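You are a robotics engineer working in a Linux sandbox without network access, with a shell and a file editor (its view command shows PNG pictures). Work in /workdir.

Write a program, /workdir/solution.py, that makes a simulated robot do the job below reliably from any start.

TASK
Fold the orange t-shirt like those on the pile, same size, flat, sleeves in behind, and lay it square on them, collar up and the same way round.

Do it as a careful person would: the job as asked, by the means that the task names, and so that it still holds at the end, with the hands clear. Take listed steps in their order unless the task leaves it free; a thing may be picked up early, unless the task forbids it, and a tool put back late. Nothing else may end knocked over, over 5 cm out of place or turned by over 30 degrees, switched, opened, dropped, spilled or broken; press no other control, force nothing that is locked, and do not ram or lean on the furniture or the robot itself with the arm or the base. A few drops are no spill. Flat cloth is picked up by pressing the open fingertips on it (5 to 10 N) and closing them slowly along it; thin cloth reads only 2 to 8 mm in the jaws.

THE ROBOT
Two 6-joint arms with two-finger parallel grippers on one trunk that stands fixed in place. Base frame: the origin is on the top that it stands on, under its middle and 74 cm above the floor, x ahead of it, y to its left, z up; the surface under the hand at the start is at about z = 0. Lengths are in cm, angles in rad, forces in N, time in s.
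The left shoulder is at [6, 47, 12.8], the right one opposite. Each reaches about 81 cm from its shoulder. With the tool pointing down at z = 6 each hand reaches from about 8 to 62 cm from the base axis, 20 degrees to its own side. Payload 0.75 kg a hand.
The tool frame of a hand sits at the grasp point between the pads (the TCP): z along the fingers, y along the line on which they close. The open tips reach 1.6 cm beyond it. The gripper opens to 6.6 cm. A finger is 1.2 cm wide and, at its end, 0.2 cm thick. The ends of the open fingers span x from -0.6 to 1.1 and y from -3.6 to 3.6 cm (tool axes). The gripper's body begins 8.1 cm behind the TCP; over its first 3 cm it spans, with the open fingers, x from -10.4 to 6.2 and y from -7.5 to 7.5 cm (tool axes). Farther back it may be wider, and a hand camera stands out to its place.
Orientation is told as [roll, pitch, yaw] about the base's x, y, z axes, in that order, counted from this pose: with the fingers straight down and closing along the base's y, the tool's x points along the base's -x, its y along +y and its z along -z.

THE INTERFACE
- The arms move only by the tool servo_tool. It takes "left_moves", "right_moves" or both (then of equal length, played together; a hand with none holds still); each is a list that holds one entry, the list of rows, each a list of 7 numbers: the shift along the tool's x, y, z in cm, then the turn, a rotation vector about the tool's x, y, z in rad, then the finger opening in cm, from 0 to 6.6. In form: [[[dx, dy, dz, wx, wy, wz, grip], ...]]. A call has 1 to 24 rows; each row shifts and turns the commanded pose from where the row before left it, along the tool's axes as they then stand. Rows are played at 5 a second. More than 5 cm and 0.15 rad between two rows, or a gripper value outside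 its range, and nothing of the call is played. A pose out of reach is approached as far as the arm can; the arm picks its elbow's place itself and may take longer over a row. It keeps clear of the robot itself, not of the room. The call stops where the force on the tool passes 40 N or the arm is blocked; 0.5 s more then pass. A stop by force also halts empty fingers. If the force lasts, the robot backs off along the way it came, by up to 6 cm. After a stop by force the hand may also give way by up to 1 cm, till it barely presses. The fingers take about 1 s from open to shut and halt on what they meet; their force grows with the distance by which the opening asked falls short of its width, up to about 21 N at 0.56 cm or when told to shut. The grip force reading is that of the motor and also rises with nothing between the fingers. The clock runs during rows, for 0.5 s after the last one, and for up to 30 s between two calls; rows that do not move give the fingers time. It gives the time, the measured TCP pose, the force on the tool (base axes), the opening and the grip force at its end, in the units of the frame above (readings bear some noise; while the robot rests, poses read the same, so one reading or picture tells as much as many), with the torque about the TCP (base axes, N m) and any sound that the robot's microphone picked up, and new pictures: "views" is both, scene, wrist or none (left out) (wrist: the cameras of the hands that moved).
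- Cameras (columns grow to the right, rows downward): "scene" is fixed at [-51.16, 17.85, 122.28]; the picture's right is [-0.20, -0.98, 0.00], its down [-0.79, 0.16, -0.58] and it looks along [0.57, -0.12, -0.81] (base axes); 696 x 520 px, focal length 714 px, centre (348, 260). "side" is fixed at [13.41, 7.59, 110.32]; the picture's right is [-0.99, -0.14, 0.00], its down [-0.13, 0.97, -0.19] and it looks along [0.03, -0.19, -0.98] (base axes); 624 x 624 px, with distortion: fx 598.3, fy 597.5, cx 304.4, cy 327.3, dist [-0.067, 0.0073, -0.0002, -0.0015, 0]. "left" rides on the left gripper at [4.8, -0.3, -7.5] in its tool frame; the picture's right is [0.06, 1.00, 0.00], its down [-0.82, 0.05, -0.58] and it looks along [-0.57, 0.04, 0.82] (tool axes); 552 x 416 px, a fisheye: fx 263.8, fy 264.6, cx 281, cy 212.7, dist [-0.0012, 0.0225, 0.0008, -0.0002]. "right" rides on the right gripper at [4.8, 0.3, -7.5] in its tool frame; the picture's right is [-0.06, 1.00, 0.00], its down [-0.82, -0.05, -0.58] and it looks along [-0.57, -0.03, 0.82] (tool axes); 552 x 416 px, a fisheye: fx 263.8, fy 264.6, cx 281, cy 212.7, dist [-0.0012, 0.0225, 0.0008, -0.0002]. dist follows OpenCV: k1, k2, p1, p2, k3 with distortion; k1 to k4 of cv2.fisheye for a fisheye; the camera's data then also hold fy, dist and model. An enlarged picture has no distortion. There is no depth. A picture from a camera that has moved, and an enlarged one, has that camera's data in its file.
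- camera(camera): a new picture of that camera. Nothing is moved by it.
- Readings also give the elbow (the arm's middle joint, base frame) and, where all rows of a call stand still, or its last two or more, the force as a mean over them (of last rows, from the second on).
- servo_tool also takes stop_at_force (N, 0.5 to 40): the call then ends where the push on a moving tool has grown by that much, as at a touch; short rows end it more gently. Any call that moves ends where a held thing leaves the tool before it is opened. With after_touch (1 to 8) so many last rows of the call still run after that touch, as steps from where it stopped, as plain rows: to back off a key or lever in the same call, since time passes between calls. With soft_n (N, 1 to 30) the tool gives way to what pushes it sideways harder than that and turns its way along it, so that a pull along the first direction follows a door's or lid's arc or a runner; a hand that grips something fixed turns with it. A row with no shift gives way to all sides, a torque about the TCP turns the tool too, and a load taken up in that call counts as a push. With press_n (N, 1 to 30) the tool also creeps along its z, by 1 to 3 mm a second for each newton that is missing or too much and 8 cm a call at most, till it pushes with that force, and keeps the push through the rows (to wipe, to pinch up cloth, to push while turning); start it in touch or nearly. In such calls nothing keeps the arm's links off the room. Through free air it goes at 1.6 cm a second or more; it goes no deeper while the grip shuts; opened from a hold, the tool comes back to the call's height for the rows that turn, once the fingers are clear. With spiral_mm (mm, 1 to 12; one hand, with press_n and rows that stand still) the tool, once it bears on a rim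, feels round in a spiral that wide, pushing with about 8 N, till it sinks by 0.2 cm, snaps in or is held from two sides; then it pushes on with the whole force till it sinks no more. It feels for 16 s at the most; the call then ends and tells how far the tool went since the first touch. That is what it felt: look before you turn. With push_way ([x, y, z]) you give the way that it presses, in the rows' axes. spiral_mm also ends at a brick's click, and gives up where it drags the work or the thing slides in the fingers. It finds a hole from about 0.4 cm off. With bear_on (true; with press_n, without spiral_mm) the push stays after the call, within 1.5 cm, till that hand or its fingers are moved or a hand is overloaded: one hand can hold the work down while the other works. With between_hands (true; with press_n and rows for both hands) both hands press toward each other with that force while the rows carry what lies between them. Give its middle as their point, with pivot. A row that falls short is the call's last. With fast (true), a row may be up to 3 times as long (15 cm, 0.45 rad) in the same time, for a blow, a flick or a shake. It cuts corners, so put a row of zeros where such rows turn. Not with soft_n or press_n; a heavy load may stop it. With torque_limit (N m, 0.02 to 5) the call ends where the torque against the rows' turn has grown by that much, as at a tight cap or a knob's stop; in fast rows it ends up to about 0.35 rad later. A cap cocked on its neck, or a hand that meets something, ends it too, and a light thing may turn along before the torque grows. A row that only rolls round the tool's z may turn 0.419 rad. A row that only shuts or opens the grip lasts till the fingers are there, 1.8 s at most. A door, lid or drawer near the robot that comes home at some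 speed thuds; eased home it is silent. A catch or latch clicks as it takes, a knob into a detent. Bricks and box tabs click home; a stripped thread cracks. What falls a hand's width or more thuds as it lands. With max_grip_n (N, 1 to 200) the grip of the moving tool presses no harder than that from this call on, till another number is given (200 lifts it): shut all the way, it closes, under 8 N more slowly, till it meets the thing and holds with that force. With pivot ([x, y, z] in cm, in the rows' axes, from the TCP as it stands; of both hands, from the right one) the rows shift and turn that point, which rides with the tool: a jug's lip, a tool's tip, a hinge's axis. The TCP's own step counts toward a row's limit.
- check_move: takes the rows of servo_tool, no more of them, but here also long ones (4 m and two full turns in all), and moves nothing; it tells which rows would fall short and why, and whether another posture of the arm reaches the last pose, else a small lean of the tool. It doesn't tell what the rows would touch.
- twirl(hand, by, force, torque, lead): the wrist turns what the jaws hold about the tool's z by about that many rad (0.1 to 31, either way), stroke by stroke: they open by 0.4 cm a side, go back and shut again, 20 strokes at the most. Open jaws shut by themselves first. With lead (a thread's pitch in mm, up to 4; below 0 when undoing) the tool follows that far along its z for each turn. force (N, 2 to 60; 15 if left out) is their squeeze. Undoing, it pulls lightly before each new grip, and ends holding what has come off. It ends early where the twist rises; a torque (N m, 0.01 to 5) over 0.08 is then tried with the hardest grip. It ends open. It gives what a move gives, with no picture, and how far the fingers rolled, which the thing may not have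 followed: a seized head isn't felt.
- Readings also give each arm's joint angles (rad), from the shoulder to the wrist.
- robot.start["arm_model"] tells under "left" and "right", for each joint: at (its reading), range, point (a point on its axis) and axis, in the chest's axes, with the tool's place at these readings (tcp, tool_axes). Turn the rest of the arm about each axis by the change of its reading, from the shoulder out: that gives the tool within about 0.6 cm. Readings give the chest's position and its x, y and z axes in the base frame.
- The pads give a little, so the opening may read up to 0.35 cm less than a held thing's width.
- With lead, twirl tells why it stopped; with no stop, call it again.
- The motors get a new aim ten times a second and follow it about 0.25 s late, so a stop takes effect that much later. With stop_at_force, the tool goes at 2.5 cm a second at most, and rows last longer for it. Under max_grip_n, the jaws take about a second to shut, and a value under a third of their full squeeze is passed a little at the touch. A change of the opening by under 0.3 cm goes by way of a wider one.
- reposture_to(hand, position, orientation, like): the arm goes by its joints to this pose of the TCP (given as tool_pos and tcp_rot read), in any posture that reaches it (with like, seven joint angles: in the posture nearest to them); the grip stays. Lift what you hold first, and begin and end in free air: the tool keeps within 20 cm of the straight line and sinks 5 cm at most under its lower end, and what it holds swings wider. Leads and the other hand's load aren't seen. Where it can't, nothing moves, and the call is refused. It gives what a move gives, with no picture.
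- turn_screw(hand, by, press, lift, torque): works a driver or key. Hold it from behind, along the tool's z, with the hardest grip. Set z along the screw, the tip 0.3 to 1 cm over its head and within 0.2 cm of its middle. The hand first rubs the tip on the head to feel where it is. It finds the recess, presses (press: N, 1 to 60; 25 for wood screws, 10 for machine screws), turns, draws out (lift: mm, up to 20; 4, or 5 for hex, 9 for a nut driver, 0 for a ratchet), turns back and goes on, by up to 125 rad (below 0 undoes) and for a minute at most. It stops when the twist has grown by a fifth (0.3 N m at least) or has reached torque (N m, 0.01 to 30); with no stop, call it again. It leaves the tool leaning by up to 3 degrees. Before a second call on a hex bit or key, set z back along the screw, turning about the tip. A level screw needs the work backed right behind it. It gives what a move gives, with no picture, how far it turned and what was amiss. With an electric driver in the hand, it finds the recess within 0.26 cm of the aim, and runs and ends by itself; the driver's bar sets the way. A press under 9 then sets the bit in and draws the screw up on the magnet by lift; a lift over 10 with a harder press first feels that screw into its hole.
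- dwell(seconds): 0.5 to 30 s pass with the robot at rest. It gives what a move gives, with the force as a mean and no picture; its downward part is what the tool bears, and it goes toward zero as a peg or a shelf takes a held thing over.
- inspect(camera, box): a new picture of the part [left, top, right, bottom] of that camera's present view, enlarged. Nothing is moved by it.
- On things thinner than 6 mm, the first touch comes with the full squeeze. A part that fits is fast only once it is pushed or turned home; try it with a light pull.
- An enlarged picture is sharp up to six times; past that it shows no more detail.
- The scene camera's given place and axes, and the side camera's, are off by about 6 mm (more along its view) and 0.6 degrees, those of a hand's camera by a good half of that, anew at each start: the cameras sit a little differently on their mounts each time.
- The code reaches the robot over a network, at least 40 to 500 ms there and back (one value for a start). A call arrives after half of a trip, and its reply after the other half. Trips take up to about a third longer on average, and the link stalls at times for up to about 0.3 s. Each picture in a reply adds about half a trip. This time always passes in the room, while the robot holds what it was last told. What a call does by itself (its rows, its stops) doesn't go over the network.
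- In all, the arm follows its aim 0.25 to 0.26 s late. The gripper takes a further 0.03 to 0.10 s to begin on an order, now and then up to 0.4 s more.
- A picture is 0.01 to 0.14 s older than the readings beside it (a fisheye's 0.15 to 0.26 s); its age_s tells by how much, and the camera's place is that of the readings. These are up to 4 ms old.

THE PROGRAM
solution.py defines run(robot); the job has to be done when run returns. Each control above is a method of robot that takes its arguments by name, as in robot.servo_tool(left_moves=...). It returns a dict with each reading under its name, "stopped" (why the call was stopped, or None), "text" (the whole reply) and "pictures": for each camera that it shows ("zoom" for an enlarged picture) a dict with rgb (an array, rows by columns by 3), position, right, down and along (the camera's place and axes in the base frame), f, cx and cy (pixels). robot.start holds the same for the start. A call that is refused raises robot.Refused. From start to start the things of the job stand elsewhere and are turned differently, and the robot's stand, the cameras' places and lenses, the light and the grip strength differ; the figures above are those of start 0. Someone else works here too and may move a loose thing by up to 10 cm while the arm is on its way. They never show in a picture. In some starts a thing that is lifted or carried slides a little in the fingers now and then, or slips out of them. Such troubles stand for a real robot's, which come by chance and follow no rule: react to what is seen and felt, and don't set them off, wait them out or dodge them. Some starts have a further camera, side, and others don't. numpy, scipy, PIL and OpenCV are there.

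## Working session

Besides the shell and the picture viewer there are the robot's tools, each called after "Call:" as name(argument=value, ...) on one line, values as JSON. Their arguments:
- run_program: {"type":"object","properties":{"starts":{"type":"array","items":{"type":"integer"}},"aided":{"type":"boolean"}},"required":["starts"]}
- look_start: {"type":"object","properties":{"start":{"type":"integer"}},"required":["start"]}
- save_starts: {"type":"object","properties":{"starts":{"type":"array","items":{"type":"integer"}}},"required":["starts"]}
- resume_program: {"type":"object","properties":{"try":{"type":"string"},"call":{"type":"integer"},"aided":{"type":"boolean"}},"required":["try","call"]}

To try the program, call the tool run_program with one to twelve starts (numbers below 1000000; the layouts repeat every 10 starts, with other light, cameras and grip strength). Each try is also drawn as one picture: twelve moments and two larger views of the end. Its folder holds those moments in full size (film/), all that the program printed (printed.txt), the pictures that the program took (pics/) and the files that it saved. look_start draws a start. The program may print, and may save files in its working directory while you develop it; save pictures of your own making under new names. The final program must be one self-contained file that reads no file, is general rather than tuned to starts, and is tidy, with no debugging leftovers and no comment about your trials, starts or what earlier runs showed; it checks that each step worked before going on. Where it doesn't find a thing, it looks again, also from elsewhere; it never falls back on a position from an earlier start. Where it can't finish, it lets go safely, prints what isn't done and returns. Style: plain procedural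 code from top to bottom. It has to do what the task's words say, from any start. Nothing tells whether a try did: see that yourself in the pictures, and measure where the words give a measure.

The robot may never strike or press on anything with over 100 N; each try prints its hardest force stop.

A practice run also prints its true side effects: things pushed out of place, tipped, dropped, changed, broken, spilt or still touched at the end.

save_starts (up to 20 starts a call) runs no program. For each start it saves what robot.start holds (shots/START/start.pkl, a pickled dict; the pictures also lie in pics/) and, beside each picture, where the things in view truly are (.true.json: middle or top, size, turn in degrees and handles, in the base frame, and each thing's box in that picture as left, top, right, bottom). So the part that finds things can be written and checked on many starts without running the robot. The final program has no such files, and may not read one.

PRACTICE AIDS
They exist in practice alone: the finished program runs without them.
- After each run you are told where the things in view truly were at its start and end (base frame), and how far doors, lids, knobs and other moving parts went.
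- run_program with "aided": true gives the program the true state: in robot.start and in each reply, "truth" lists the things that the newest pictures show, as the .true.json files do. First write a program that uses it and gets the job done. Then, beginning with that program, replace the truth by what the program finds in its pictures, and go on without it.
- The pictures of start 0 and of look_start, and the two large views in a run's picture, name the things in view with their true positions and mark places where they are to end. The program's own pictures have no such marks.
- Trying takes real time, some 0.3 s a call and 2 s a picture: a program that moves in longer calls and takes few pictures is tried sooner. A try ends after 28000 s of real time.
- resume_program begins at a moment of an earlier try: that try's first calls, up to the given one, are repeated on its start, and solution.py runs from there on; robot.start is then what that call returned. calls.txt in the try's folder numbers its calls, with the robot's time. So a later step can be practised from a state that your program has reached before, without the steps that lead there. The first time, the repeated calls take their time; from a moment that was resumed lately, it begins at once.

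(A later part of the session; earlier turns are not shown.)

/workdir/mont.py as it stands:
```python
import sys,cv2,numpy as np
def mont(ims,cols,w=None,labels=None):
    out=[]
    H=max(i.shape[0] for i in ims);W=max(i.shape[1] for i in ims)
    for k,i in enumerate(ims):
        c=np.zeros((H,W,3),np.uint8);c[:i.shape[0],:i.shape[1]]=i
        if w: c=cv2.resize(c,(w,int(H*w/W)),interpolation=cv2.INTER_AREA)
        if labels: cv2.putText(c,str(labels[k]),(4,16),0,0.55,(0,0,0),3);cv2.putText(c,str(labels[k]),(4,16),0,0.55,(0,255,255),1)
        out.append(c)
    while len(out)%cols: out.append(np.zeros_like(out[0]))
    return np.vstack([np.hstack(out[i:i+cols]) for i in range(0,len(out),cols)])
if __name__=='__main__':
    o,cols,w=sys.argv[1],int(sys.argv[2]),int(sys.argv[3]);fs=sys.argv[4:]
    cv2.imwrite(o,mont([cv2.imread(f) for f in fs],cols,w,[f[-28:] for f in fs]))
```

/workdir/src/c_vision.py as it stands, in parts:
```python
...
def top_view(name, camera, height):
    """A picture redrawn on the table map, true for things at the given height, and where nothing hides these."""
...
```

```bash
cd /workdir && cat src/f_hands.py
```

```text
# ---------------------------------------------------------------- handling cloth

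def off_pile(points):
    """How far points lie outside the pile."""
    pile = state["pile"]
    return (np.abs(within(points, pile["frame"])) - [pile["length"] / 2, pile["width"] / 2]).max(-1)


def ground(point, margin=0.0):
    return PILE_TOP * (off_pile(point[:2]) < margin)


def nearest_yaw(hand, point, yaw, period=180):
    return bearing(hand, point) + wrap(yaw - bearing(hand, point), period)


def yaw_by_pile(point, yaw):
    """Close to the pile, the fingers have to open along its edge."""
    pile = state["pile"]
    if off_pile(point) > 6.5:
        return yaw
    return pile["frame"][2] + 90 * np.argmax(np.abs(within(point, pile["frame"])) - [pile["length"] / 2, pile["width"] / 2])


def reach(hand, point):
    return distance(point, SHOULDER[hand])


def grip_pose(hand, point, yaw, tilt=(0, 0)):
    """The yaw and the least tilt that reach a point of the table with both fingertips level."""
    ahead = nearest_yaw(hand, point, yaw)
    lean = bearing(hand, point) + np.clip(ahead - bearing(hand, point), -45, 45)
    yaw += (lean - ahead) * (reach(hand, point) > 56)
    return yaw, workable_tilt(hand, at(point + 1.5 * way(bearing(hand, point)), 0, yaw, tilt, 0), way(lean))


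def hover(spots, shirt, height):
    """Bring the hands over their spots; their own cameras tell where the cloth lies, and whether it still does as mapped."""
    paths = {}
    for hand, (point, *stance) in spots.items():
        low = ground(point) + height + 4.5
        clear = max(low + 4, ground(point, 6) + 7)
        paths[hand] = [at(z=max(clear, state[hand][2])), at(point + state["shift"][hand], clear, *grip_pose(hand, point, *stance), OPEN),
                       at(z=low), at()]
    move(paths, views="wrist")
    keep("hover", spots=spots, mask=shirt, shift=dict(state["shift"]))  #dbg
    for hand, (point, *_) in spots.items():
        view, free = top_view(hand, state["reply"]["pictures"][hand], ground(point) + height)
        weight = free * np.exp(-distance(GRID, point + state["shift"][hand]) ** 2 / 50)
        more, mismatch = offset(shifted(shirt, state["shift"][hand]), np.ones(MAP_SHAPE, bool), shirt_colours(view), weight)
        say("shift", hand, state["shift"][hand] + more, "mismatch", mismatch, "of", float(weight.sum() / PX ** 2))  #dbg
        if mismatch > 10 or np.linalg.norm(more) > 3.5:
            return False
        state["shift"][hand] = state["shift"][hand] + more
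    return True


def pinch(points, gap, height, firmer):
    """Press the open fingertips on the cloth and close them along it."""
    goals = {hand: point + state["shift"][hand] for hand, point in points.items()}
    aims = {hand: goal - 0.4 * way(bearing(hand, goal)) for hand, goal in goals.items()}
    for _ in range(2):
        move({hand: [at(aim, ground(points[hand]) + z, grip=gap) for z in (height + 2.2, height + 0.7, 0.65 - reach(hand, aim) / 65)]
              for hand, aim in aims.items()})
        aims = {hand: aim + goals[hand] - fingertip(hand)[:2] for hand, aim in aims.items() if distance(fingertip(hand), goals[hand]) > 1.0}
        if not aims:
            break
    depths = {hand: fingertip(hand)[2] - 0.1 - (1 + firmer) * reach(hand, goal) / 80 for hand, goal in goals.items()}
    move({hand: [at(z=depth), at(grip=gap / 2), at(grip=0)] for hand, depth in depths.items()})
    return all(holds(hand) for hand in points)


def grasp(choose, shirt, gap=4.0, height=0.3):
    """Pinch the shirt at the spots (point, yaw, tilt) that choose picks from its outline; look again after a miss."""
    for attempt in range(4):
        spots = choose(shirt)
        if hover(spots, shirt, height) or attempt > 0:
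            if pinch({hand: spot[0] for hand, spot in spots.items()}, min(gap + 0.7 * attempt, OPEN), height, 0.2 * attempt):
                return
        let_go(spots)
        step_aside(spots)
        shirt = find_shirt()
    raise Setback("the fingers caught no cloth")


def held_point(hand):
    """The point of the map that a hand holds."""
    return fingertip(hand)[:2] - state["shift"][hand]


def carry(paths, step=4.8):
    move(paths, step)
    if not all(holds(hand) for hand in paths):
        raise Setback("the cloth slipped out of the fingers")


def let_go(hands):
    """Open the hands and draw them off the cloth along their fingers."""
    paths = {}
    for hand in hands:
        back = [state[hand][:3] - length * state["commanded"][hand][1][:, 2] for length in (1.8, 5.5)]
        paths[hand] = [at(z=max(state[hand][2], fingertip(hand)[2])), at(grip=max(3.5, state[hand][6]))] + [at(point, point[2]) for point in back] + [at(z=max(back[1][2], 12))]
    move(paths)


def step_aside(hands=HANDS):
    rest = {"left": (27, 54), "right": (30, -38)}
    move({hand: [at(rest[hand], 26, bearing(hand, rest[hand]), (0, 0))] for hand in hands})


def pair(middle, direction, span):
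    """Where the two hands stand, side by side across a direction."""
    return {"left": middle + span / 2 * way(direction + 90), "right": middle - span / 2 * way(direction + 90)}


def stretch(middle, direction, spans):
    """Part the hands by stages until the cloth between them is taut; gives the span that keeps it nearly so."""
    for span in spans:
        carry({hand: [at(point)] for hand, point in pair(middle, direction, span).items()})
        lag = span - distance(fingertip("left"), fingertip("right"))
        if lag > 2.1:
            return span - 2 * lag + 2.5
    return span - 1


def lay(ends, direction, track):
    """Lay hanging cloth out behind the hands, which travel in a direction; a track lists the way left to go, height and tilt."""
    carry({hand: [at(end - left * way(direction), max(z, ground(end - left * way(direction), 5) + 2.3), tilt=tilt * way(direction))
                  for left, z, tilt in track] for hand, end in ends.items()})


def fold_over(ends, height, tilts, high=False):
    """Swing the held edge over to its ends, tilting the hands on the way."""
    paths = {}
    for hand, end in ends.items():
        start, end = state[hand].copy(), end + state["shift"][hand]
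        length = distance(start, end)
        if high:
            track = [(0.2, 0.45 * length + 1), (0.7, 0.7 * length + 1.2), (1.1, 0.55 * length + 1), (1.06, height + 1.5), (1, height)]
        else:
            track = [((1 - np.cos(a)) / 2, 0.5 + (height - 0.5) * a / np.pi + (0.38 * length + 0.8) * np.sin(a))
                     for a in np.linspace(0, np.pi, 7)[1:]]
        paths[hand] = [at(start[:2] + part * (end - start[:2]), z, tilt=start[4:6] + min(part, 1) * (tilts[hand] - start[4:6]))
                       for part, z in track]
    move(paths, step=4)
```

```bash
cd /workdir && cat src/g_steps.py dev/dbg.py dev/e9.py
```

```text
# ---------------------------------------------------------------- spreading the shirt

def loose_tip(shirt):
    """A spot for the left hand on a part that stands out, to the right if possible, and not at the pile's edge."""
    points = outline(shirt)
    points = points[(off_pile(points) > 4) & (distance(points, (0, 0)) > 17) & (points[:, 0] < 57)
                    & (np.abs(reach("left", points) - 45) < 24)]
    if len(points):
        tip = points[np.argmax(distance(points, GRID[shirt].mean(0)) + points @ (0.1, -0.25))]
        point = tip + 2 * inward(shirt, tip)
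        return {"left": (point, nearest_yaw("left", point, yaw_by_pile(point, angle_of(point - tip))))}
    points = GRID[shirt & (off_pile(GRID) < -4) & (distance(GRID, (0, 0)) > 17)]
    if not len(points):
        raise Setback("the shirt lies out of reach")
    point = points[np.argmin(reach("left", points) - 0.5 * points[:, 0])]
    return {"left": (point, bearing("left", point))}


def far_end(shirt):
    points = outline(shirt)
    tip = points[np.argmax(distance(points, state["left"]))]
    point = tip + 2 * inward(shirt, tip)
    yaw = nearest_yaw("right", point, angle_of(point - tip), 90)
    return {"right": (point, nearest_yaw("right", point, yaw_by_pile(point, yaw)))}


def free_cuff(shirt):
    """The cuff that sticks out when the shirt was laid down by its other cuff and a hem corner."""
    beyond = GRID[..., 0] > 37
    fits = [fit_flat(shirt, np.array([33, GRID[shirt].mean(0)[1], angle]), 1.0, beyond) for angle in (45, -45)]
    frame, misfit = min(fits, key=lambda fit: fit[1])
    say("cuff", frame, misfit)  #dbg
    if misfit > 85:
        raise Setback("no sleeve came free")
    hand, side = ("right", -1) if frame[2] > 0 else ("left", 1)
    points = outline(shirt)
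    tip = points[np.argmin(distance(points, placed([5, 23.5 * side], frame)))]
    point = tip + 2 * inward(shirt, tip)
    return {hand: (point, bearing(hand, point))}


def shows_hem(shirt, tolerance):
    hem, misfit = fit_hem(shirt)
    say("hem", hem, misfit)  #dbg
    return misfit < tolerance and abs(hem[2]) < 40


def lay_in_front(spans, track):
    """Hang the shirt between the hands and lay it down with its lower end pointing away."""
    carry({hand: [at(z=16), at(point, track[0][1] + 3, yaw, (0, 0))] for (hand, point), yaw in zip(pair(FRONT, 0, spans[0] - 6).items(), (-55, 55))})
    span = stretch(FRONT, 0, spans)
    say("span", span)  #dbg
    lay(pair(np.array([30, FRONT[1]]), 0, span - 1.5), 180, track)


def shake_out():
    """Work from corner to corner until the shirt lies on its front with the hem spread out."""
    state["label"] = "start"  #dbg
    grasp(loose_tip, find_shirt(), gap=5, height=1.0)
    state["shift"]["right"] = state["shift"]["left"]
    start = state["left"][:2]
    carry({"left": [at(start + 0.2 * (FRONT - start), 22), at([38, 12], 42), at([44, -5], 50, -50, (0, 0)), at([47, 3], 43),
                    at([48, 21], 18), at([48, 37], 3, -30, 30 * way(-15))]})
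    state["label"] = "dragged"  #dbg
    grasp(far_end, find_shirt())
    lay_in_front((43, 47, 50, 53), [(24, 30, 0), (24, 27, 0), (19, 22, 0), (12.5, 14, 0), (4, 4.5, 0), (1, 2, 0)])
    state["label"] = "diag"  #dbg
    shirt = find_shirt()
    if not shows_hem(shirt, 22):
        let_go(free_cuff(shirt))
        grasp(free_cuff, shirt)
        lay_in_front((41, 44), [(24, 35, 0)] * 3 + [(23, 33, 0), (5, 17, 0), (1, 8, 0), (0, 2, 0)])
    let_go(HANDS)
    step_aside()
    state["label"] = "rect"  #dbg
    shirt = find_shirt()
    if not shows_hem(shirt, 34) or shows_print(shirt):
        raise Setback("the shirt did not open out on its front")
    return shirt


def folding_places():
    """Frames for laying the shirt out clear of everything, and for folding it within reach of both hands."""
    frames = np.stack(np.meshgrid(np.arange(30, 40, 0.5), np.arange(10, 32, 0.5), np.arange(140, 166, 2.0)), -1).reshape(-1, 3)

    def spots(*points):
        points = np.array(points, float)
        return frames[:, None, :2] + points[:, :1] * way(frames[:, 2]).T[:, None] + points[:, 1:] * way(frames[:, 2] + 90).T[:, None]

    def cost(*lacks):
        return sum(np.maximum(lack.max(-1), 0) ** 2 for lack in lacks)

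    room = cost(2 * (spots([-24, -7], HEM * MIRROR)[..., 0] - 58), 8 - distance(spots(CUFF, SEAM), (0, 0)),
                15 - reach("left", spots(NECK, NECK * MIRROR, SEAM * MIRROR)))
    laying = cost(1.5 * (1.5 - off_pile(spots(*np.linspace(SEAM, HEM, 12)))), 1.5 * (2.5 - off_pile(spots(CUFF, UNDER_CUFF))),
                  reach("right", spots([-20, 14])) - 66)
    folding = cost(reach("right", spots([19, 7.5], [-21, 7.5])) - 66, 19 - reach("left", spots([19, -7.5])),
                   3 - off_pile(spots(*np.linspace([19, 9.5], [-21, 9.5], 12))))
    both = np.argmin(room + laying + folding + 0.01 * frames[:, 1])
    if (room + laying + folding)[both] < 9:
        return frames[both], frames[both]
    second = frames[np.argmin(room + folding + 0.02 * frames[:, 1])]
    return frames[np.argmin(room + laying + 0.02 * (distance(frames, second) - 6) ** 2 + 0.025 * (frames[:, 2] - second[2]) ** 2)], second


def hem_corners(shirt):
    hem, _ = fit_hem(shirt)
    spots = {}
    for hand, side in (("left", 1), ("right", -1)):
        across = side_edge(shirt, hem, -4, side) - 2 * side
        spots[hand] = placed([top_edge(shirt, hem, across) - 0.8, across], hem), hem[2] + 90
    return spots


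def edge_spot(shirt, frame, along, side, inset):
    """A spot for the left hand on a side edge of the shirt."""
    return {"left": (placed([along, side_edge(shirt, frame, along, side) - side * inset], frame), frame[2] - 180)}


def lay_flat(shirt, place):
    """Hang the shirt by its hem corners and lay it out on its front beside the pile; the right hand keeps its corner."""
    back = place[2] - 180
    grasp(hem_corners, shirt)
    span = distance(fingertip("left"), fingertip("right"))
    carry({hand: [at(state[hand][:2] - (10, 0), 16), at(state[hand][:2] - (14, 0), 40), at(point, 47, back + 90, (0, 0))]
           for hand, point in pair(place[:2], back, span).items()})
    span = max(stretch(place[:2], back, (28.5, 30)), span)
    say("span", span)  #dbg
    lay(pair(placed([-20, 0], place), back, span), back,
        [(left, 46, 0) for left in (23, 27, 31, 35, 39, 42, 43.5, 44, 44, 44, 44)]
        + [(44, 43, 0), (36, 37, 0), (20, 22.5, 0), (3, 4.5, 12), (0, 2, 12)])
    let_go(["left"])
    step_aside(["left"])
    state["label"] = "flat"  #dbg
    shirt = find_shirt()
    frame, misfit = fit_flat(shirt, place, 0.2, distance(GRID, fingertip("right")) > 9)
    say("flat", frame, misfit)  #dbg
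    if misfit > 220 or shows_print(shirt):
        raise Setback("the shirt did not lie flat on its front")
    return shirt, frame


# ---------------------------------------------------------------- folding

def fold_held_edge(frame, held, line, high=False):
    """Fold what the hands hold over a line along the shirt, and look at the result."""
    say("pinched at", *held.values(), "line", line)  #dbg
    leans = {"left": state["left"][4:6] + 35 * np.sign(line) * way(frame[2] + 90), "right": np.zeros(2)}
    fold_over({hand: placed([x, 2 * line - y], frame) for hand, (x, y) in held.items()}, 2.0, leans, high)
    let_go(held)
    step_aside(held)
    state["label"] = "side"  #dbg
    shirt = find_shirt()
    side_edges(shirt, frame)  #dbg
    return shirt


def fold_near_side(shirt, frame, slide, line):
    """Fold in the side next to the pile by its sleeve and hem corner, first sliding the shirt into the room that this gains."""
    grasp(lambda shirt: edge_spot(shirt, frame, 6.5, 1, 0.9), shirt)
    held = {hand: within(held_point(hand), frame) for hand in HANDS}
    if slide.any():
        frame = frame + slide
        carry({hand: [at(z=z, tilt=(0, 0)), at(placed(held[hand] - (0, z / 7), frame) + state["shift"][hand], yaw=state[hand][3] + slide[2])]
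               for hand, z in (("left", 7), ("right", 2.5))}, step=2.5)
    held["left"] += (0, 1.0)
    shirt = fold_held_edge(frame, held, line)
    frame, misfit = fit_flat(shirt, frame, 0.2, within(GRID, frame)[..., 1] < 6)
    say("shifted", frame, misfit)  #dbg
    return shirt, frame


def side_edges(shirt, frame):
    along = np.arange(-17.0, 15, 3)
    edges = np.array([[side_edge(shirt, frame, x, side) for x in along] for side in (1, -1)])
    say("profile", edges[0], edges[1])  #dbg
    return along, edges


def fold_in(shirt, frame, along, side, line):
    """Fold one point of a side edge in over a line along the shirt, unless it is there already."""
    sleeve = along > 0
    for leeway in (1.3, 2.0, 2.5):
        if side * side_edge(shirt, frame, along, side) < line + leeway + 0.7 * sleeve:
            return shirt
        grasp(lambda shirt: edge_spot(shirt, frame, along, side, 0.9 if sleeve else 0.4), shirt)
        held = within(held_point("left"), frame) + (PULL * sleeve, 0)
        shirt = fold_held_edge(frame, {"left": held}, side * line, not sleeve)
    raise Setback("a side would not fold in")


def fold_sides(shirt, frame, slide):
    """Fold both sides in with their sleeves, so that a strip as wide as the pile remains."""
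    half = state["pile"]["width"] / 2 - 0.3
    shirt, frame = fold_near_side(shirt, frame, slide, half)
    for side in (1, -1):
        for along in (6.5, -14.0):
            line = half if side > 0 else half + np.clip(0.6 * (half - 0.3 - side_edge(shirt, frame, along, 1)), -1, 1)
            shirt = fold_in(shirt, frame, along, side, line)
    closeup("zstrip", frame, 24)  #dbg
    along, edges = side_edges(shirt, frame)
    if np.abs(edges[0] - edges[1] - 2 * half).max() > 4:
        raise Setback("the sides did not fold straight")
    slope, middle = np.polyfit(along, edges.mean(0), 1)
    return shirt, np.array([*placed([0, middle], frame), frame[2] + np.degrees(slope)])


def shoulders(shirt, frame):
    """Spots on the shoulders, close beside the collar."""
    tips = [farthest(shirt, frame, (1, 0), lambda x, y: side * y > 1.5) for side in (1, -1)]
    middle = np.clip(np.mean(tips, 0)[1], -1, 1)
    points = {hand: placed([top_edge(shirt, frame, across) - 0.5, across], frame)
              for hand, across in (("left", middle - NECK[1] - 1), ("right", middle + NECK[1] + 1))}
    yaw = frame[2] - 90 if reach("left", points["left"]) > 21 else bearing("left", points["left"]) + 135
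    return {"left": (points["left"], yaw), "right": (points["right"], frame[2] - 90, 33 * way(frame[2] - 90))}


def fold_in_half(shirt, frame):
    """Bring the shoulders down to the hem, which turns the collar up."""
    crease = farthest(shirt, frame, (1, 0))[0] - state["pile"]["length"] - 0.3
    grasp(lambda shirt: shoulders(shirt, frame), shirt, height=0.4)
    held = {hand: within(held_point(hand), frame) for hand in HANDS}
    say("pinched at", *held.values(), "crease", crease)  #dbg
    fold_over({hand: placed([2 * crease - x, y], frame) for hand, (x, y) in held.items()}, 2.2,
              {"left": np.zeros(2), "right": 30 * way(frame[2] - 90) + 10 * way(frame[2])})
    keep("over", state["robot"].camera(camera="side"))  #dbg
    if not all(holds(hand) for hand in HANDS):
        raise Setback("a shoulder slipped out of the fingers")
    if SWEEP:  #dbg
        move({hand: [at(state[hand][:2] - k * way(frame[2]), 2.2 + 0.3 * k, grip=min(1.5 * k, 3.5)) for k in (0.3, 0.8, 1.5, 2.3, 3.3)] for hand in HANDS})  #dbg
    let_go(HANDS)
    step_aside()
    state["label"] = "half"  #dbg
    shirt = find_shirt(1.2)
    frame, length, width = box_around(shirt, frame[2] - 180)
    say("half", frame, length, width, "fill", 100 * area(shirt) / length / width)  #dbg
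    closeup("zhalf", frame, 17)  #dbg
    return shirt, frame


import os, pickle, time, traceback
T0=time.time(); COUNT=[0]
START=int(re.search(r"start(\d+)",os.getcwd()).group(1)) if "start" in os.getcwd() else 0
def say(*a):
    with open("log.txt","a") as f: print(*[np.round(x,1).tolist() if isinstance(x,(np.ndarray,float,np.floating)) else x for x in a],file=f)
def log(r,hands):
    extra=[l for l in r["text"].split("\n") if not l.startswith(("left_","right_","chest","clock","left joints","right joints","pictures"))]
    if extra: say("  TEXT",str(extra)[:300])
    for h in hands:
        say(f"  [{time.time()-T0:.0f}s {r['clock']}] {h[0]}",state[h],"err",np.array(r[h+'_tool_pos'])-state['commanded'][h][0],"F",r[h+'_ft_force'],"gap",r[h+'_finger_gap'])
def keep(name,reply=None,**kw):
    reply=reply or state["reply"]
    t=[x for x in reply.get("truth") or [] if x["name"].startswith("orange")]
    t=t[0] if t else None
    say(f"#{COUNT[0]:02d} {name}",*([t.get(k) for k in ("own_corners","neck","top_z")] if t else []))
    pickle.dump(dict(kw,pictures=reply["pictures"],truth=t,reply={k:v for k,v in reply.items() if k not in("pictures","arm_model")}),open(f"s{COUNT[0]:02d}_{name}.pkl","wb")); COUNT[0]+=1
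def closeup(name,centre,r=22,camera="side"):
    cam=state["robot"].start["pictures"][camera];H,W=cam["rgb"].shape[:2]
    uv=project(cam,[[centre[0]+x,centre[1]+y,0] for x in (-r,r) for y in (-r,r)])
    keep(name,state["robot"].inspect(camera=camera,box=[int(x) for x in np.clip([*uv.min(0),*uv.max(0)],0,[W-1,H-1]*2)]))

SWEEP = START % 2
PULL = (1.3, 2.5, 4.0)[START % 3]
KIND, LIFT = dict(zip([0,1,2,3,4,5,6,7,8,9,22,23], [("side",3),("side",8),("axis",3),("axis",8),("side",13),("axis",13)] * 2))[START]
def put_on_pile(shirt, frame):
    say("variant", KIND, LIFT, "sweep", SWEEP, "pull", PULL)
    state["label"] = "pile"
    state["pile"] = find_pile(); goal = state["pile"]["frame"]
    top, bottom = (farthest(shirt, frame, (s, 0))[0] for s in (1, -1))
    sides = {"left": 1, "right": -1}
    inward = {"left": 30, "right": 30} if KIND == "axis" else {"left": 12, "right": 12}
    def lean(angle, hand): return -inward[hand] * sides[hand] * way(angle + 90) - inward.get("back", 0) * way(angle)
    def choose(shirt):
        spots = {}
        for hand, side in sides.items():
            if KIND == "axis":
                y = side_edge(shirt, frame, bottom + 4, side) - 2.6 * side
                x = farthest(shirt, frame, (-1, 0), lambda a, b: np.abs(b - y) < 0.4)[0] + 1.2
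                spots[hand] = placed([x, y], frame), frame[2] - 90 * side, lean(frame[2], hand)
            else:
                x = bottom + 3.5
                spots[hand] = placed([x, side_edge(shirt, frame, x, side) - 0.8 * side], frame), frame[2], lean(frame[2], hand)
        return spots
    grasp(choose, shirt, gap=5, height=1.0)
    held = {hand: within(held_point(hand), frame) for hand in HANDS}; say("held at", *held.values(), bottom, top)
    yaws = {h: state[h][3] - frame[2] for h in HANDS}
    def to(f, z, back=0):
        return {h: at(placed(held[h] + (back, 0), f) + state["shift"][h], z, yaws[h] + f[2], lean(f[2], h)) for h in HANDS}
    def go(stations, step): carry({h: [s[h] for s in stations] for h in HANDS}, step)
    run_up = state["pile"]["length"] / 2 - bottom + 2
    entry = np.array([*placed([run_up, 0], goal), goal[2]])
    edge = np.linspace([bottom, -11], [bottom, 11], 12)
    stations = [to(frame, 1.5)]
    for part in np.linspace(0.1, 1, 10):
        f = frame + part * (entry - frame)
        while off_pile(placed(edge, f)).min() < min(1.5, 5 * part): f[:2] += 0.3 * way(goal[2])
        stations.append(to(f, 1.5))
    go(stations, 2.5)
    keep("entry_end", state["robot"].camera(camera="side"))
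    stations = [to(goal, PILE_TOP + 2.5, run_up - 2)]
    inward["back"] = 18
    if KIND == "axis": inward.update(left=38, right=22)
    go(stations + [to(goal, PILE_TOP + LIFT, run_up - 4 - 0.4 * LIFT), to(goal, PILE_TOP + 2.5, 3), to(goal, PILE_TOP + 1.3)], 2.5)
    let_go(HANDS)
    step_aside(); state["label"] = "end"; shirt = find_shirt(PILE_TOP + 1.2); closeup("zend", goal, 17)
    f, length, width = box_around(shirt, goal[2]); say("end", within(f[:2], goal), f[2] - goal[2], length, width, "fill", 100 * area(shirt) / length / width)

def run(robot):
    try:
        take_over(robot); step_aside()
        state["cameras"] = fixed_cameras(); say(state["cameras"])
        state["label"] = "pile"; state["pile"] = find_pile()
        shirt = shake_out()
        place, second = state["place"], state["second"] = folding_places(); say("places", place, second)
        put_on_pile(*fold_in_half(*fold_sides(*lay_flat(shirt, place), second - place)))
    except Exception: say(traceback.format_exc())
```

```bash
cd /workdir && ls old old/src_011 runs | head -80 && sed -n '/^def lay_flat/,$p' old/src_011/g_steps.py && cat dev/e7.py
```

```text
old:
dbg.py
src_010
src_011

old/src_011:
a_head.py
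b_motion.py
c_vision.py
d_model.py
e_pile.py
f_hands.py
g_steps.py

runs:
002_start3
003_start1
004_start1
005_start1
005_start2
005_start4
007_start0
007_start1
007_start10
007_start15
007_start2
007_start3
007_start4
007_start5
007_start6
007_start7
007_start8
007_start9
008_start0
008_start1
008_start10
008_start2
008_start23
008_start3
008_start4
008_start5
008_start6
008_start7
008_start8
008_start9
009_start7
010_start0
010_start1
010_start2
010_start22
010_start23
010_start3
010_start4
010_start5
010_start6
010_start7
010_start8
010_start9
011_start0
011_start1
011_start11
011_start16
011_start2
011_start3
011_start4
011_start5
011_start6
011_start7
011_start8
011_start9
012_start0
012_start1
012_start2
012_start22
012_start23
012_start3
012_start4
012_start5
012_start6
012_start7
def lay_flat(shirt):
    """Hang the shirt by its hem corners and lay it out on its front, beside the pile."""
    place, second = folding_places()
    say("places", place, second)  #dbg
    state["place"], state["second"] = place, second  #dbg
    back = place[2] - 180
    grasp(hem_corners, shirt)
    span = distance(fingertip("left"), fingertip("right"))
    middle = placed([0, 0], place)
    carry({hand: [at(state[hand][:2] - (10, 0), 16), at(state[hand][:2] - (14, 0), 40), at(point, 47, back + 90, (0, 0))]
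           for hand, point in pair(middle, back, span).items()})
    span = max(stretch(middle, back, (28.5, 30)), span)
    say("span", span)  #dbg
    lay(pair(placed([-20, 0], place), back, span), back,
        [(left, 46, 0) for left in (22, 25, 29, 33, 36, 37.5, 38, 38, 38)] + [(38, 43, 0), (33, 38, 0), (19, 22.5, 0), (3, 4.5, 25), (0, 2, 25)])
    if distance(place, second) > 0:
        return draw_closer(place, second)
    let_go(HANDS)
    step_aside()
    return flat_shirt(place)


def draw_closer(place, second):
    """Slide the shirt up to the pile by the hem corner still held and by the sleeve, which is folded in to make room."""
    let_go(["left"])
    step_aside(["left"])
    shirt, frame = flat_shirt(place)
    grasp(lambda shirt: edge_spot(shirt, frame, 7, 1, 0.9), shirt)
    goals = {hand: placed(within(held_point(hand), frame), second) + state["shift"][hand] for hand in HANDS}
    carry({hand: [at(z=z, tilt=(0, 0)), at(goals[hand], yaw=state[hand][3] + second[2] - frame[2])]
           for hand, z in (("left", 7), ("right", 2.5))}, step=2.5)
    let_go(["right"])
    step_aside(["right"])
    state["label"] = "shifted"  #dbg
    frame, misfit = fit_flat(find_shirt(), second, 0.2, within(GRID, second)[..., 1] < 5)
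    say("shifted", frame, misfit)  #dbg
    fold_held_edge(frame, within(held_point("left"), frame) + (0, 1.3), state["pile"]["width"] / 2 + 0.4, False)
    state["label"] = "sleeve1"  #dbg
    return find_shirt(), frame


# ---------------------------------------------------------------- folding

def fold_held_edge(frame, point, line, high):
    say("pinched at", point, "line", line)  #dbg
    lean = state["left"][4:6] + 35 * np.sign(line) * way(frame[2] + 90)
    fold_over({"left": placed([point[0], 2 * line - point[1]], frame)}, 2.0, {"left": lean}, high)
    if not high: keep("over", state["robot"].camera(camera="side"))  #dbg
    let_go(["left"])
    step_aside(["left"])


def fold_in(shirt, frame, along, side, line, inset, high):
    """Fold one point of a side edge in over a line along the shirt."""
    for _ in range(3):
        if side * side_edge(shirt, frame, along, side) < line + 2.2:
            return shirt
        grasp(lambda shirt: edge_spot(shirt, frame, along, side, inset), shirt)
        fold_held_edge(frame, within(held_point("left"), frame), side * line, high)
        state["label"] = ("hem" if high else "sleeve") + str(side)  #dbg
        shirt = find_shirt()
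        side_edges(shirt, frame)  #dbg
    raise Setback("a side would not fold in")


def side_edges(shirt, frame):
    along = np.arange(-16.0, 15, 3)
    edges = np.array([[side_edge(shirt, frame, x, side) for x in along] for side in (1, -1)])
    say("profile", edges[0], edges[1])  #dbg
    return along, edges


def fold_sides(shirt, frame):
    """Fold both sides in, sleeve first, so that a strip as wide as the pile remains."""
    closeup("zflat", frame, 28)  #dbg
    half = state["pile"]["width"] / 2
    for side in (1, -1):
        for corner in (False, True):
            along = farthest(shirt, frame, (-1, side), lambda x, y: x < -8)[0] + 3 if corner else 7.0
            line = half + (0.0 if corner else 0.4)
            if side < 0:
                line += np.clip(0.6 * (half - 0.6 - side_edge(shirt, frame, along, 1)), -1, 1)
            shirt = fold_in(shirt, frame, along, side, line, 0.4 if corner else 0.9, corner)
    closeup("zstrip", frame, 24)  #dbg
    along, edges = side_edges(shirt, frame)
    if np.abs(edges[0] - edges[1] - 2 * half).max() > 4:
        raise Setback("the sides did not fold straight")
    slope, middle = np.polyfit(along, edges.mean(0), 1)
    return shirt, np.array([*placed([0, middle], frame), frame[2] + np.degrees(slope)])


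def shoulders(shirt, frame):
    points = {}
    top = farthest(shirt, frame, (1, 0))[0]
    for hand, side in (("left", -1), ("right", 1)):
        across = side_edge(shirt, frame, top - 4.5, side) - 1.2 * side
        points[hand] = placed([max(top_edge(shirt, frame, across), top - 3) - 1.3, across], frame)
    yaw = frame[2] - 90 if reach("left", points["left"]) > 21 else bearing("left", points["left"]) + 135
    return {"left": (points["left"], yaw), "right": (points["right"], frame[2] - 90, 30 * way(frame[2] - 90))}


def fold_in_half(shirt, frame):
    """Bring the shoulders down to the hem, which turns the collar up."""
    crease = farthest(shirt, frame, (1, 0))[0] - state["pile"]["length"] + 0.5
    grasp(lambda shirt: shoulders(shirt, frame), shirt, height=0.4)
    held = {hand: within(held_point(hand), frame) for hand in HANDS}
    say("pinched at", *held.values(), "crease", crease)  #dbg
    fold_over({hand: placed([2 * crease - x, y], frame) for hand, (x, y) in held.items()}, 2.5,
              {"left": np.zeros(2), "right": 24 * way(frame[2] - 90) + 15 * way(frame[2])})
    keep("over", state["robot"].camera(camera="side"))  #dbg
    if not all(holds(hand) for hand in HANDS):
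        raise Setback("a shoulder slipped out of the fingers")
    if START % 2:  #dbg
        move({hand: [at(grip=4), at(state[hand][:2] - 3 * way(frame[2]))] for hand in HANDS}, step=1.5)  #dbg
    let_go(HANDS)
    step_aside()
    state["label"] = "half"  #dbg
    shirt = find_shirt(1.2)
    frame, length, width = box_around(shirt, frame[2] - 180)
    say("half", frame, length, width, "fill", 100 * area(shirt) / length / width)  #dbg
    closeup("zhalf", frame, 17)  #dbg
    return shirt, frame


def put_on_pile(shirt, frame):
    kind = KINDS[START]
    say("variant", kind, "sweep", START % 2)
    state["label"] = "pile"
    state["pile"] = find_pile(); goal = state["pile"]["frame"]
    top, bottom = (farthest(shirt, frame, (s, 0))[0] for s in (1, -1))
    sides = {"left": 1, "right": -1}
    def lean(angle, hand, inward, back): return -inward * sides[hand] * way(angle + 90) - back * way(angle)
    def choose(shirt):
        spots = {}
        for hand, side in sides.items():
            if kind == "axis":
                y = side_edge(shirt, frame, bottom + 4, side) - 1.8 * side
                x = farthest(shirt, frame, (-1, 0), lambda a, b: np.abs(b - y) < 0.4)[0] + 1.0
                spots[hand] = placed([x, y], frame), frame[2] - 90 * side, lean(frame[2], hand, 27, 0)
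            else:
                x = top - 5 if kind == "collar" else bottom + 3.0
                spots[hand] = placed([x, side_edge(shirt, frame, x, side) - (1.2 if kind == "collar" else 0.8) * side], frame), frame[2], lean(frame[2], hand, 10, 0)
        return spots
    grasp(choose, shirt, gap=5.5 if kind == "collar" else 5, height=1.0)
    held = {hand: within(held_point(hand), frame) for hand in HANDS}; say("held at", *held.values(), bottom, top)
    x = np.mean([p[0] for p in held.values()])
    s, L = (1, x - bottom) if kind == "collar" else (-1, top - x)
    inward = 27 if kind == "axis" else 15
    if kind == "collar": track = [(4, L + 5, 20)] + [(L - 1, L + 4, 35)] * 3 + [(L - 1, L, 35), (0.45 * L, 0.55 * L, 35), (1.5, 3.5, 20), (0, 1.2, 5)]
    else: track = [(L, L + 5, 0)] * 4 + [(L, L + 1, 0), (0.47 * L, 0.55 * L, 0), (2, 3.5, 22), (0, 1.2, 22)]
    carry({h: [at(z=4), at(placed(held[h] - [s * 0.5 * L, 0], frame) + state["shift"][h], PILE_TOP + L + 4, tilt=lean(frame[2], h, inward, 0))] for h in HANDS}, step=3.5)
    keep("hang", state["robot"].camera(camera="scene"))
    carry({h: [at(placed(held[h] - [s * b, 0], goal) + state["shift"][h], PILE_TOP + z, state[h][3] + goal[2] - frame[2], lean(goal[2], h, inward, t)) for b, z, t in track] for h in HANDS}, step=3.5)
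    let_go(HANDS)
    step_aside(); state["label"] = "end"; shirt = find_shirt(PILE_TOP + 1.2); closeup("zend", goal, 17); closeup("zscene", goal, 17, "scene")
    f, length, width = box_around(shirt, goal[2]); say("end", within(f[:2], goal), f[2] - goal[2], length, width, "fill", 100 * area(shirt) / length / width)

KINDS = dict(zip([0,1,2,3,4,5,6,7,8,9,11,16], ["collar","crease","axis"] * 4))
def run(robot):
    try:
        take_over(robot); step_aside()
        state["cameras"] = ["scene"] if START == 3 else fixed_cameras(); say(state["cameras"])
        state["label"] = "pile"; state["pile"] = find_pile()
        put_on_pile(*fold_in_half(*fold_sides(*lay_flat(shake_out()))))
    except Exception: say(traceback.format_exc())
```

```bash
cd /workdir && cat sv.py lib.py fake.py sub.py; ls runs/011_start0 runs/013_start8
```

```text
"""views in the shirt's frame: sv.py cols res files"""
import sys,os
from lib import *
from mont import mont
def frame_of(f):
    L=open(os.path.dirname(f)+'/log.txt').read();k='#'+os.path.basename(f)[1:3]
    key='pile' if re.search('end|scene',os.path.basename(f)) else '(?:flat|shifted)'
    return np.array(eval(re.findall(r'^'+key+r' (\[.*?\])',L[:L.index(k)+400],re.M)[-1])),key=='pile'
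def show(f,res,box):
    d=pickle.load(open(f,'rb'));P=d['pictures'];c=P.get('zoom') or list(P.values())[0];fr,pile=frame_of(f)
    if pile: fr=BLUE[int(re.search(r'start(\d+)',f).group(1))%10]*1.
    xs=box[1]-(np.arange(int((box[1]-box[0])*res))+.5)/res;ys=box[3]-(np.arange(int((box[3]-box[2])*res))+.5)/res
    G=placed(np.stack(np.meshgrid(xs,ys,indexing='ij'),-1),fr)
    uv=project(c,np.dstack([G,np.full(G.shape[:2],1.0+4.5*pile)])).astype(np.float32)
    im=cv2.remap(c['rgb'],uv,None,cv2.INTER_CUBIC)[...,::-1].copy()
    px=lambda p:(int((box[3]-p[1])*res),int((box[1]-p[0])*res))
    for x in np.arange(-22,23,2):
        for y in(-9.45,9.45):
            if not pile or abs(x)<11.5: cv2.circle(im,px((x,y)),1,(255,255,0),-1)
    if pile:
        for y in np.arange(-8,9,2):
            for x in(-11.45,11.45): cv2.circle(im,px((x,y)),1,(255,255,0),-1)
    t=d.get('truth')
    if t:
        for p,n in zip(t['own_corners']+[t['neck']],['h0','h1','s2','s3','n']):
            p=within(p[:2],fr);cv2.circle(im,px(p),2,(255,0,255),-1);cv2.putText(im,n,px(p),0,.35,(255,255,255),1)
    return im
if __name__=='__main__':
    fs=[f for f in sys.argv[3:] if '*' not in f];box=eval(os.environ.get('BOX','(-25,25,-15,15)'))
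    cv2.imwrite(os.environ.get('OUT','v/a.png'),mont([show(f,float(sys.argv[2]),box) for f in fs],int(sys.argv[1]),None,[f[14:-4] for f in fs]))
import pickle,glob,sys,os,time
for f in 'a_head b_motion c_vision d_model e_pile'.split(): exec(open(f'/workdir/src/{f}.py').read())
def say(*a): pass
def keep(*a,**k): pass
def mask_of(f,h=0.7):
    d=pickle.load(open(f,'rb'));n='side' if 'side' in d['pictures'] else list(d['pictures'])[0]
    v,k=top_view(n,d['pictures'][n],h);state['view']=v
    m=largest_blob(shirt_colours(v)&k)
    return largest_blob(m|hull(m)&~k),k,d['truth']
BLUE=np.array([(21.4,-9.1,26),(22.7,-12.1,31),(18.6,-14,-5),(20,-15.9,-19),(16.3,-16,-5),(18.5,-3.3,4),(19.9,-13.7,5),(22.3,-2.6,11),(17,-17.8,-19),(20.3,-12.7,-10)])
"""dry run: kinematic robot, synthetic masks"""
import pickle,os,sys,time,numpy as np,cv2
from scipy.spatial.transform import Rotation as Rot
src=open('/workdir/solution.py').read()
n=sys.argv[1] if len(sys.argv)>1 else '2'
os.makedirs('/tmp/f/x_start'+n,exist_ok=True);os.chdir('/tmp/f/x_start'+n);os.system('rm -f *')
st=pickle.load(open(f'/workdir/shots/{n}/start.pkl','rb'))
D=np.diag([-1.,1,-1]);g={}
class R:
    start=st; Refused=ValueError; rows=0; calls=0
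    P={h:[np.array(st[h+'_tool_pos'])+[0,0,.5],Rot.from_euler('xyz',st[h+'_tcp_rot']).as_matrix()@D] for h in('left','right')};now=dict(st)
    def servo_tool(s,**k):
        hs=[h for h in('left','right') if h+'_moves' in k];close=99;low=99;post=99
        for i in range(len(k[hs[0]+'_moves'][0])):
            for h in hs:
                a=np.array(k[h+'_moves'][0]);r=a[i]
                assert 1<=len(a)<=24 and np.linalg.norm(r[:3])<=5 and np.linalg.norm(r[3:6])<=.15
                p,A=s.P[h];s.P[h]=[p+A@r[:3],A@Rot.from_rotvec(r[3:6]).as_matrix()]
                s.now.update({h+'_tool_pos':s.P[h][0].tolist(),h+'_tcp_rot':Rot.from_matrix(s.P[h][1]@D).as_euler('xyz').tolist(),h+'_finger_gap':max(.3,r[6])})
                w=np.linalg.norm(s.P[h][0]-20*s.P[h][1][:,2]-g['SHOULDER'][h])
                if w>58.5: g['say']('FAR',h,w,s.P[h][0])
            H=[p+(g['HAND_HULL']+[0,0,1.6])@A.T for p,A in s.P.values()]
            u=np.random.RandomState(0).randn(600,3);u/=np.linalg.norm(u,axis=1)[:,None]
            H=[np.vstack([x,x-5*A[:,2]]) for x,(p,A) in zip(H,s.P.values())]
            post=min(post,*[-cv2.pointPolygonTest(cv2.convexHull(np.vstack([x[:,:2],p[:2]]).astype(np.float32)),(float(np.clip((7-x[:,2].min())/3,-16,0)),0),True)-2 for x,(p,A) in zip(H,s.P.values())])
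            close=min(close,((H[0]@u.T).min(0)-(H[1]@u.T).max(0)).max());low=min(low,min(x[:,2].min() for x in H))
        if close<1.5 or low<1.5 or post<3: g['say']('CLOSE',close,'LOW',low,'POST',post)
        s.rows+=len(a);s.calls+=1;s.now['clock']=round(s.rows*.2+s.calls*.8,1)
        return dict(s.now)
    def camera(s,camera): return dict(s.now,pictures={camera:st['pictures'][camera]})
    def inspect(s,camera,box): return dict(s.now,pictures={'zoom':st['pictures'][camera]})
exec(src,g)
def poly(ps,frame):
    m=np.zeros(g['MAP_SHAPE'],np.uint8)
    for p in ps: cv2.fillPoly(m,[np.round(g['to_map'](g['placed'](p,np.array(frame,float)))).astype(np.int32)],1)
    return m>0
def rect(a,b,w,v=None): v=v or w;return np.array([[a,w],[b,w],[b,-v],[a,-v]])
real=g['find_shirt'];flats=[]
def look(*a,**k):
    name=g['state'].get('label')
    if name=='start': return real()
    g['say']('look',name);g['state'].pop('label',None)
    if name=='dragged': return poly([rect(0,38,4)],(46,-2,90))
    flat=[g['BODY'],g['SLEEVE'],g['SLEEVE']*g['MIRROR']]
    if name=='diag': return poly(flat,(30,11,41))&(g['GRID'][...,0]>30)
    if name=='rect': return poly([rect(27,49,14.5)],(0,6,0))
    P=g['state']['second' if flats else 'place'];flats.append(1)
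    if name=='side': name=['hem1','sleeve-1','hem-1'][min(len(flats)-2,2)]
    if name=='sleeve1': return poly([rect(-21,-5,15.6),rect(-5,21,9,19.5)],P)
    if name=='hem1': return poly([rect(-21,-5,9,15.6),rect(-5,21,9,19.5)],P)
    if name=='sleeve-1': return poly([rect(-21,-5,9,15.6),rect(-5,21,9)],P)
    if name in('hem-1','fix'): return poly([rect(-20,20,8.3)],P)
    if name in('half','end'): return poly([rect(-24,-2,9.0)],P)
    return poly(flat,P)
g['find_shirt']=look;g['offset0']=g['offset'];g['offset']=lambda *a:(g['offset0'](*a)[0]*0,0)
t=time.process_time();r=R();g['run'](r);print('ok',r.now['clock'],'s cpu',time.process_time()-t)
def sub(f,a,b):
    s=open(f).read(); assert s.count(a)==1,(f,a,s.count(a)); open(f,'w').write(s.replace(a,b))
def cut(f,a,b,new):
    s=open(f).read(); i=s.index(a); j=s.index(b,i+1) if b else len(s); open(f,'w').write(s[:i]+new+s[j:])
runs/011_start0:
calls.txt
film
film.png
log.txt
pics
printed.txt
s00_pile.pkl
s01_start.pkl
s02_hover.pkl
s03_dragged.pkl
s04_hover.pkl
s05_diag.pkl
s06_hover.pkl
s07_rect.pkl
solution.py

runs/013_start8:
calls.txt
film
film.png
log.txt
pics
printed.txt
s00_pile.pkl
s01_start.pkl
s02_hover.pkl
s03_dragged.pkl
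s04_hover.pkl
s05_diag.pkl
s06_hover.pkl
s07_rect.pkl
s08_hover.pkl
s09_flat.pkl
s10_hover.pkl
s11_side.pkl
s12_hover.pkl
s13_side.pkl
s14_hover.pkl
s15_side.pkl
s16_zstrip.pkl
s17_hover.pkl
s18_over.pkl
s19_half.pkl
s20_zhalf.pkl
s21_pile.pkl
s22_hover.pkl
s23_entry_end.pkl
s24_end.pkl
s25_zend.pkl
solution.py
```

```bash
cd /workdir && BOX="(-25,25,-14,14)" python3 sv.py 9 7 runs/011_start*/s*_zstrip.pkl && BOX="(-27,3,-14,14)" OUT=v/b.png python3 sv.py 5 12 runs/011_start*/s*_zhalf.pkl runs/013_start8/s*_zhalf.pkl; ls start0/pics
```

```text
000_left.json
000_left.png
000_right.json
000_right.png
000_scene.json
000_scene.png
000_side.json
000_side.png
```

View /workdir/v/a.png

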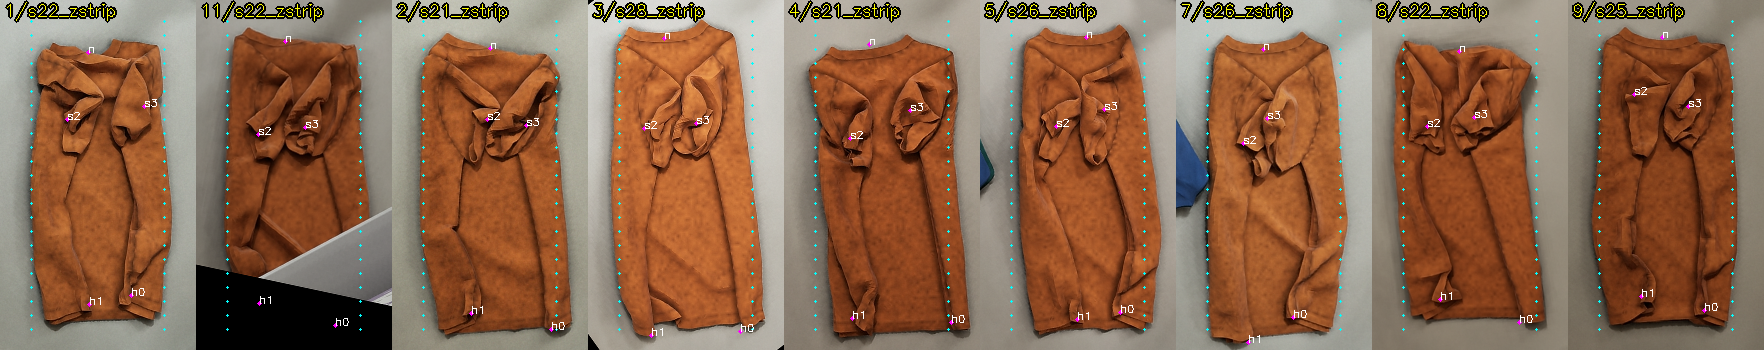

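View /workdir/v/b.png

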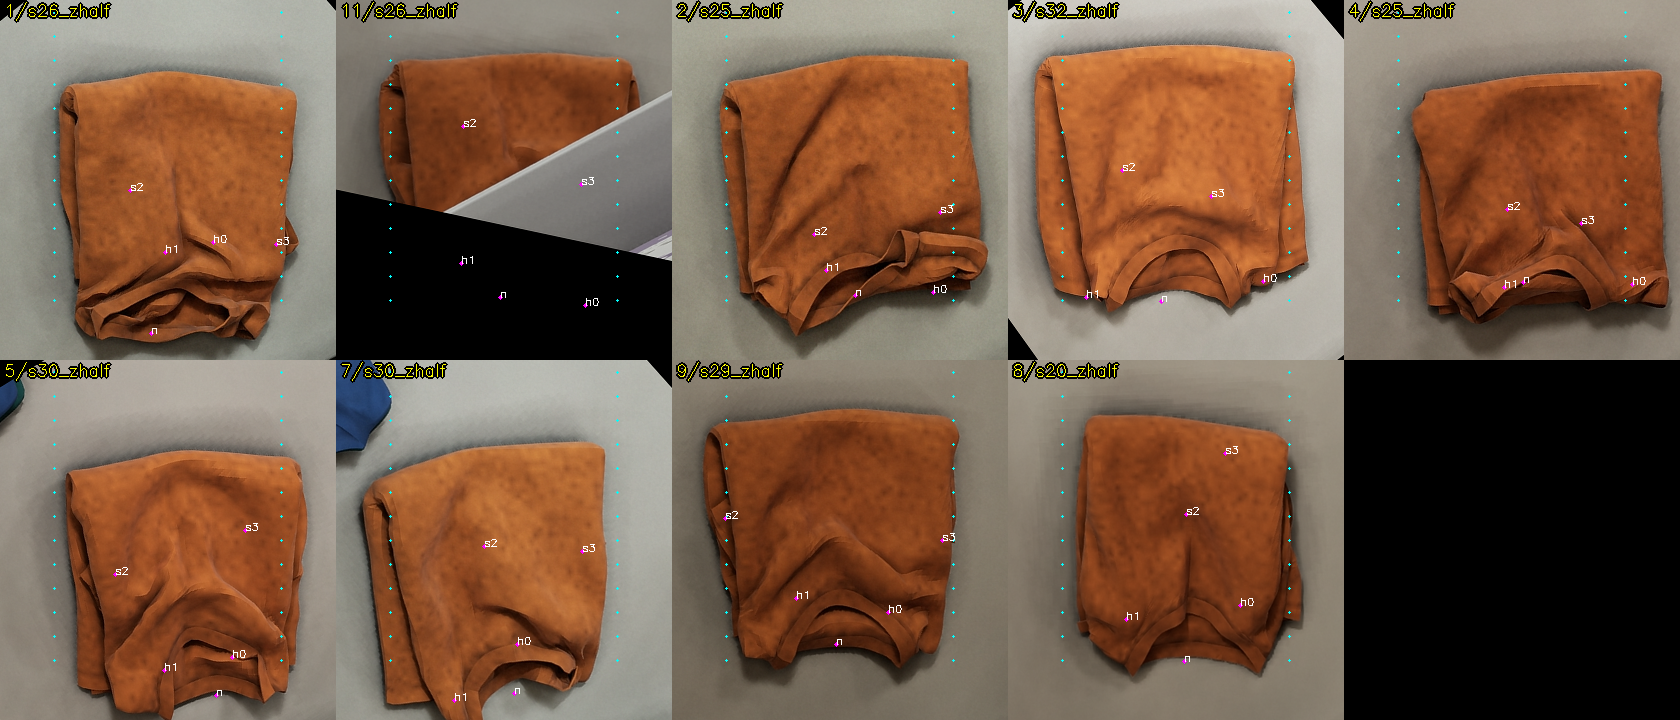

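View /workdir/start0/pics/000_scene.png

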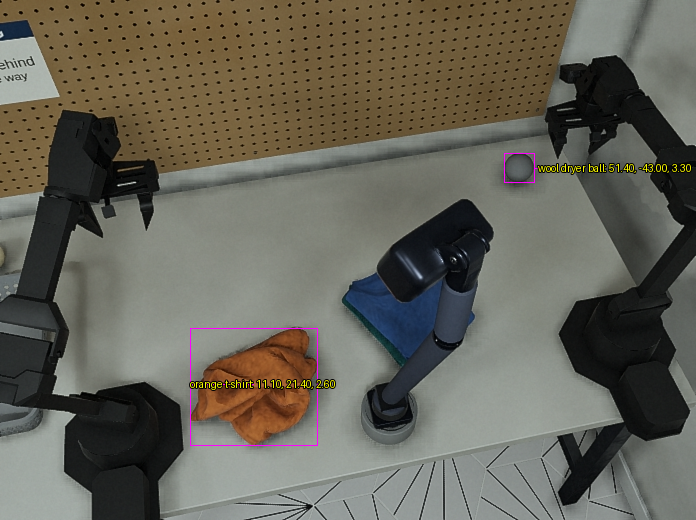

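```bash
cd /workdir && python3 - <<'E'
import pickle,cv2,numpy as np
from lib import *
ims=[]
for n in (0,2,5,8):
    st=pickle.load(open(f'shots/{n}/start.pkl','rb'));c=st['pictures']['side']
    v,k=top_view('side',c,3.5)
    ims.append(cv2.resize(v[...,::-1],None,fx=1.4,fy=1.4))
cv2.imwrite('v/a.png',np.vstack([np.hstack(ims[:2]),np.hstack(ims[2:])]))
E
BOX="(-17,17,-15,15)" OUT=v/b.png python3 sv.py 5 11 runs/011_start*/s*_zend.pkl; grep -h -E "^(variant|places|half|end|held)" runs/011_start{1,2,3,4,5,7,9}/log.txt
```

```text
places [32.0, 17.5, 156.0] [32.0, 17.5, 156.0]
half [46.3, 11.3, -26.6] 22.5 19.5 fill 87.7
variant crease sweep 1
held at [-7.8, 8.1] [-8.2, -8.6] -11.2 11.2
end [1.2, -1.1] -0.5 23.7 21.9 fill 86.4
places [31.5, 14.0, 146.0] [31.5, 14.0, 146.0]
half [43.3, 6.6, -22.8] 22.0 21.0 fill 87.2
variant axis sweep 0
places [30.5, 12.5, 146.0] [30.5, 12.5, 146.0]
half [42.0, 3.1, -33.2] 22.4 23.3 fill 85.2
variant collar sweep 1
held at [6.1, 9.7] [5.6, -9.4] -11.2 11.2
end [-1.1, -0.7] 10.6 20.5 22.9 fill 88.1
places [31.0, 11.5, 144.0] [31.0, 11.5, 144.0]
half [44.6, 4.4, -31.7] 20.2 20.9 fill 91.7
variant crease sweep 0
held at [-7.1, 8.4] [-6.9, -9.2] -10.1 10.1
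end [1.3, 1.0] -3.9 22.7 26.6 fill 81.9
places [32.0, 23.0, 148.0] [32.5, 18.0, 158.0]
half [47.1, 13.6, -16.1] 22.1 19.9 fill 86.2
variant axis sweep 1
held at [-8.3, 8.3] [-8.0, -8.2] -11.0 11.0
end [1.7, -0.1] -0.6 21.6 20.3 fill 90.4
places [32.5, 25.5, 150.0] [32.5, 18.5, 158.0]
half [46.1, 11.5, -16.4] 23.0 20.0 fill 82.1
variant crease sweep 1
held at [-8.6, 9.3] [-9.1, -6.8] -11.5 11.5
end [-1.0, -0.6] 6.4 22.1 23.6 fill 86.2
places [30.0, 15.5, 150.0] [30.0, 15.5, 150.0]
half [40.6, 8.1, -28.6] 21.5 21.2 fill 84.8
variant collar sweep 1
held at [5.8, 7.3] [5.2, -6.5] -10.7 10.7
end [-1.0, 0.5] -0.5 23.5 22.7 fill 80.2
```

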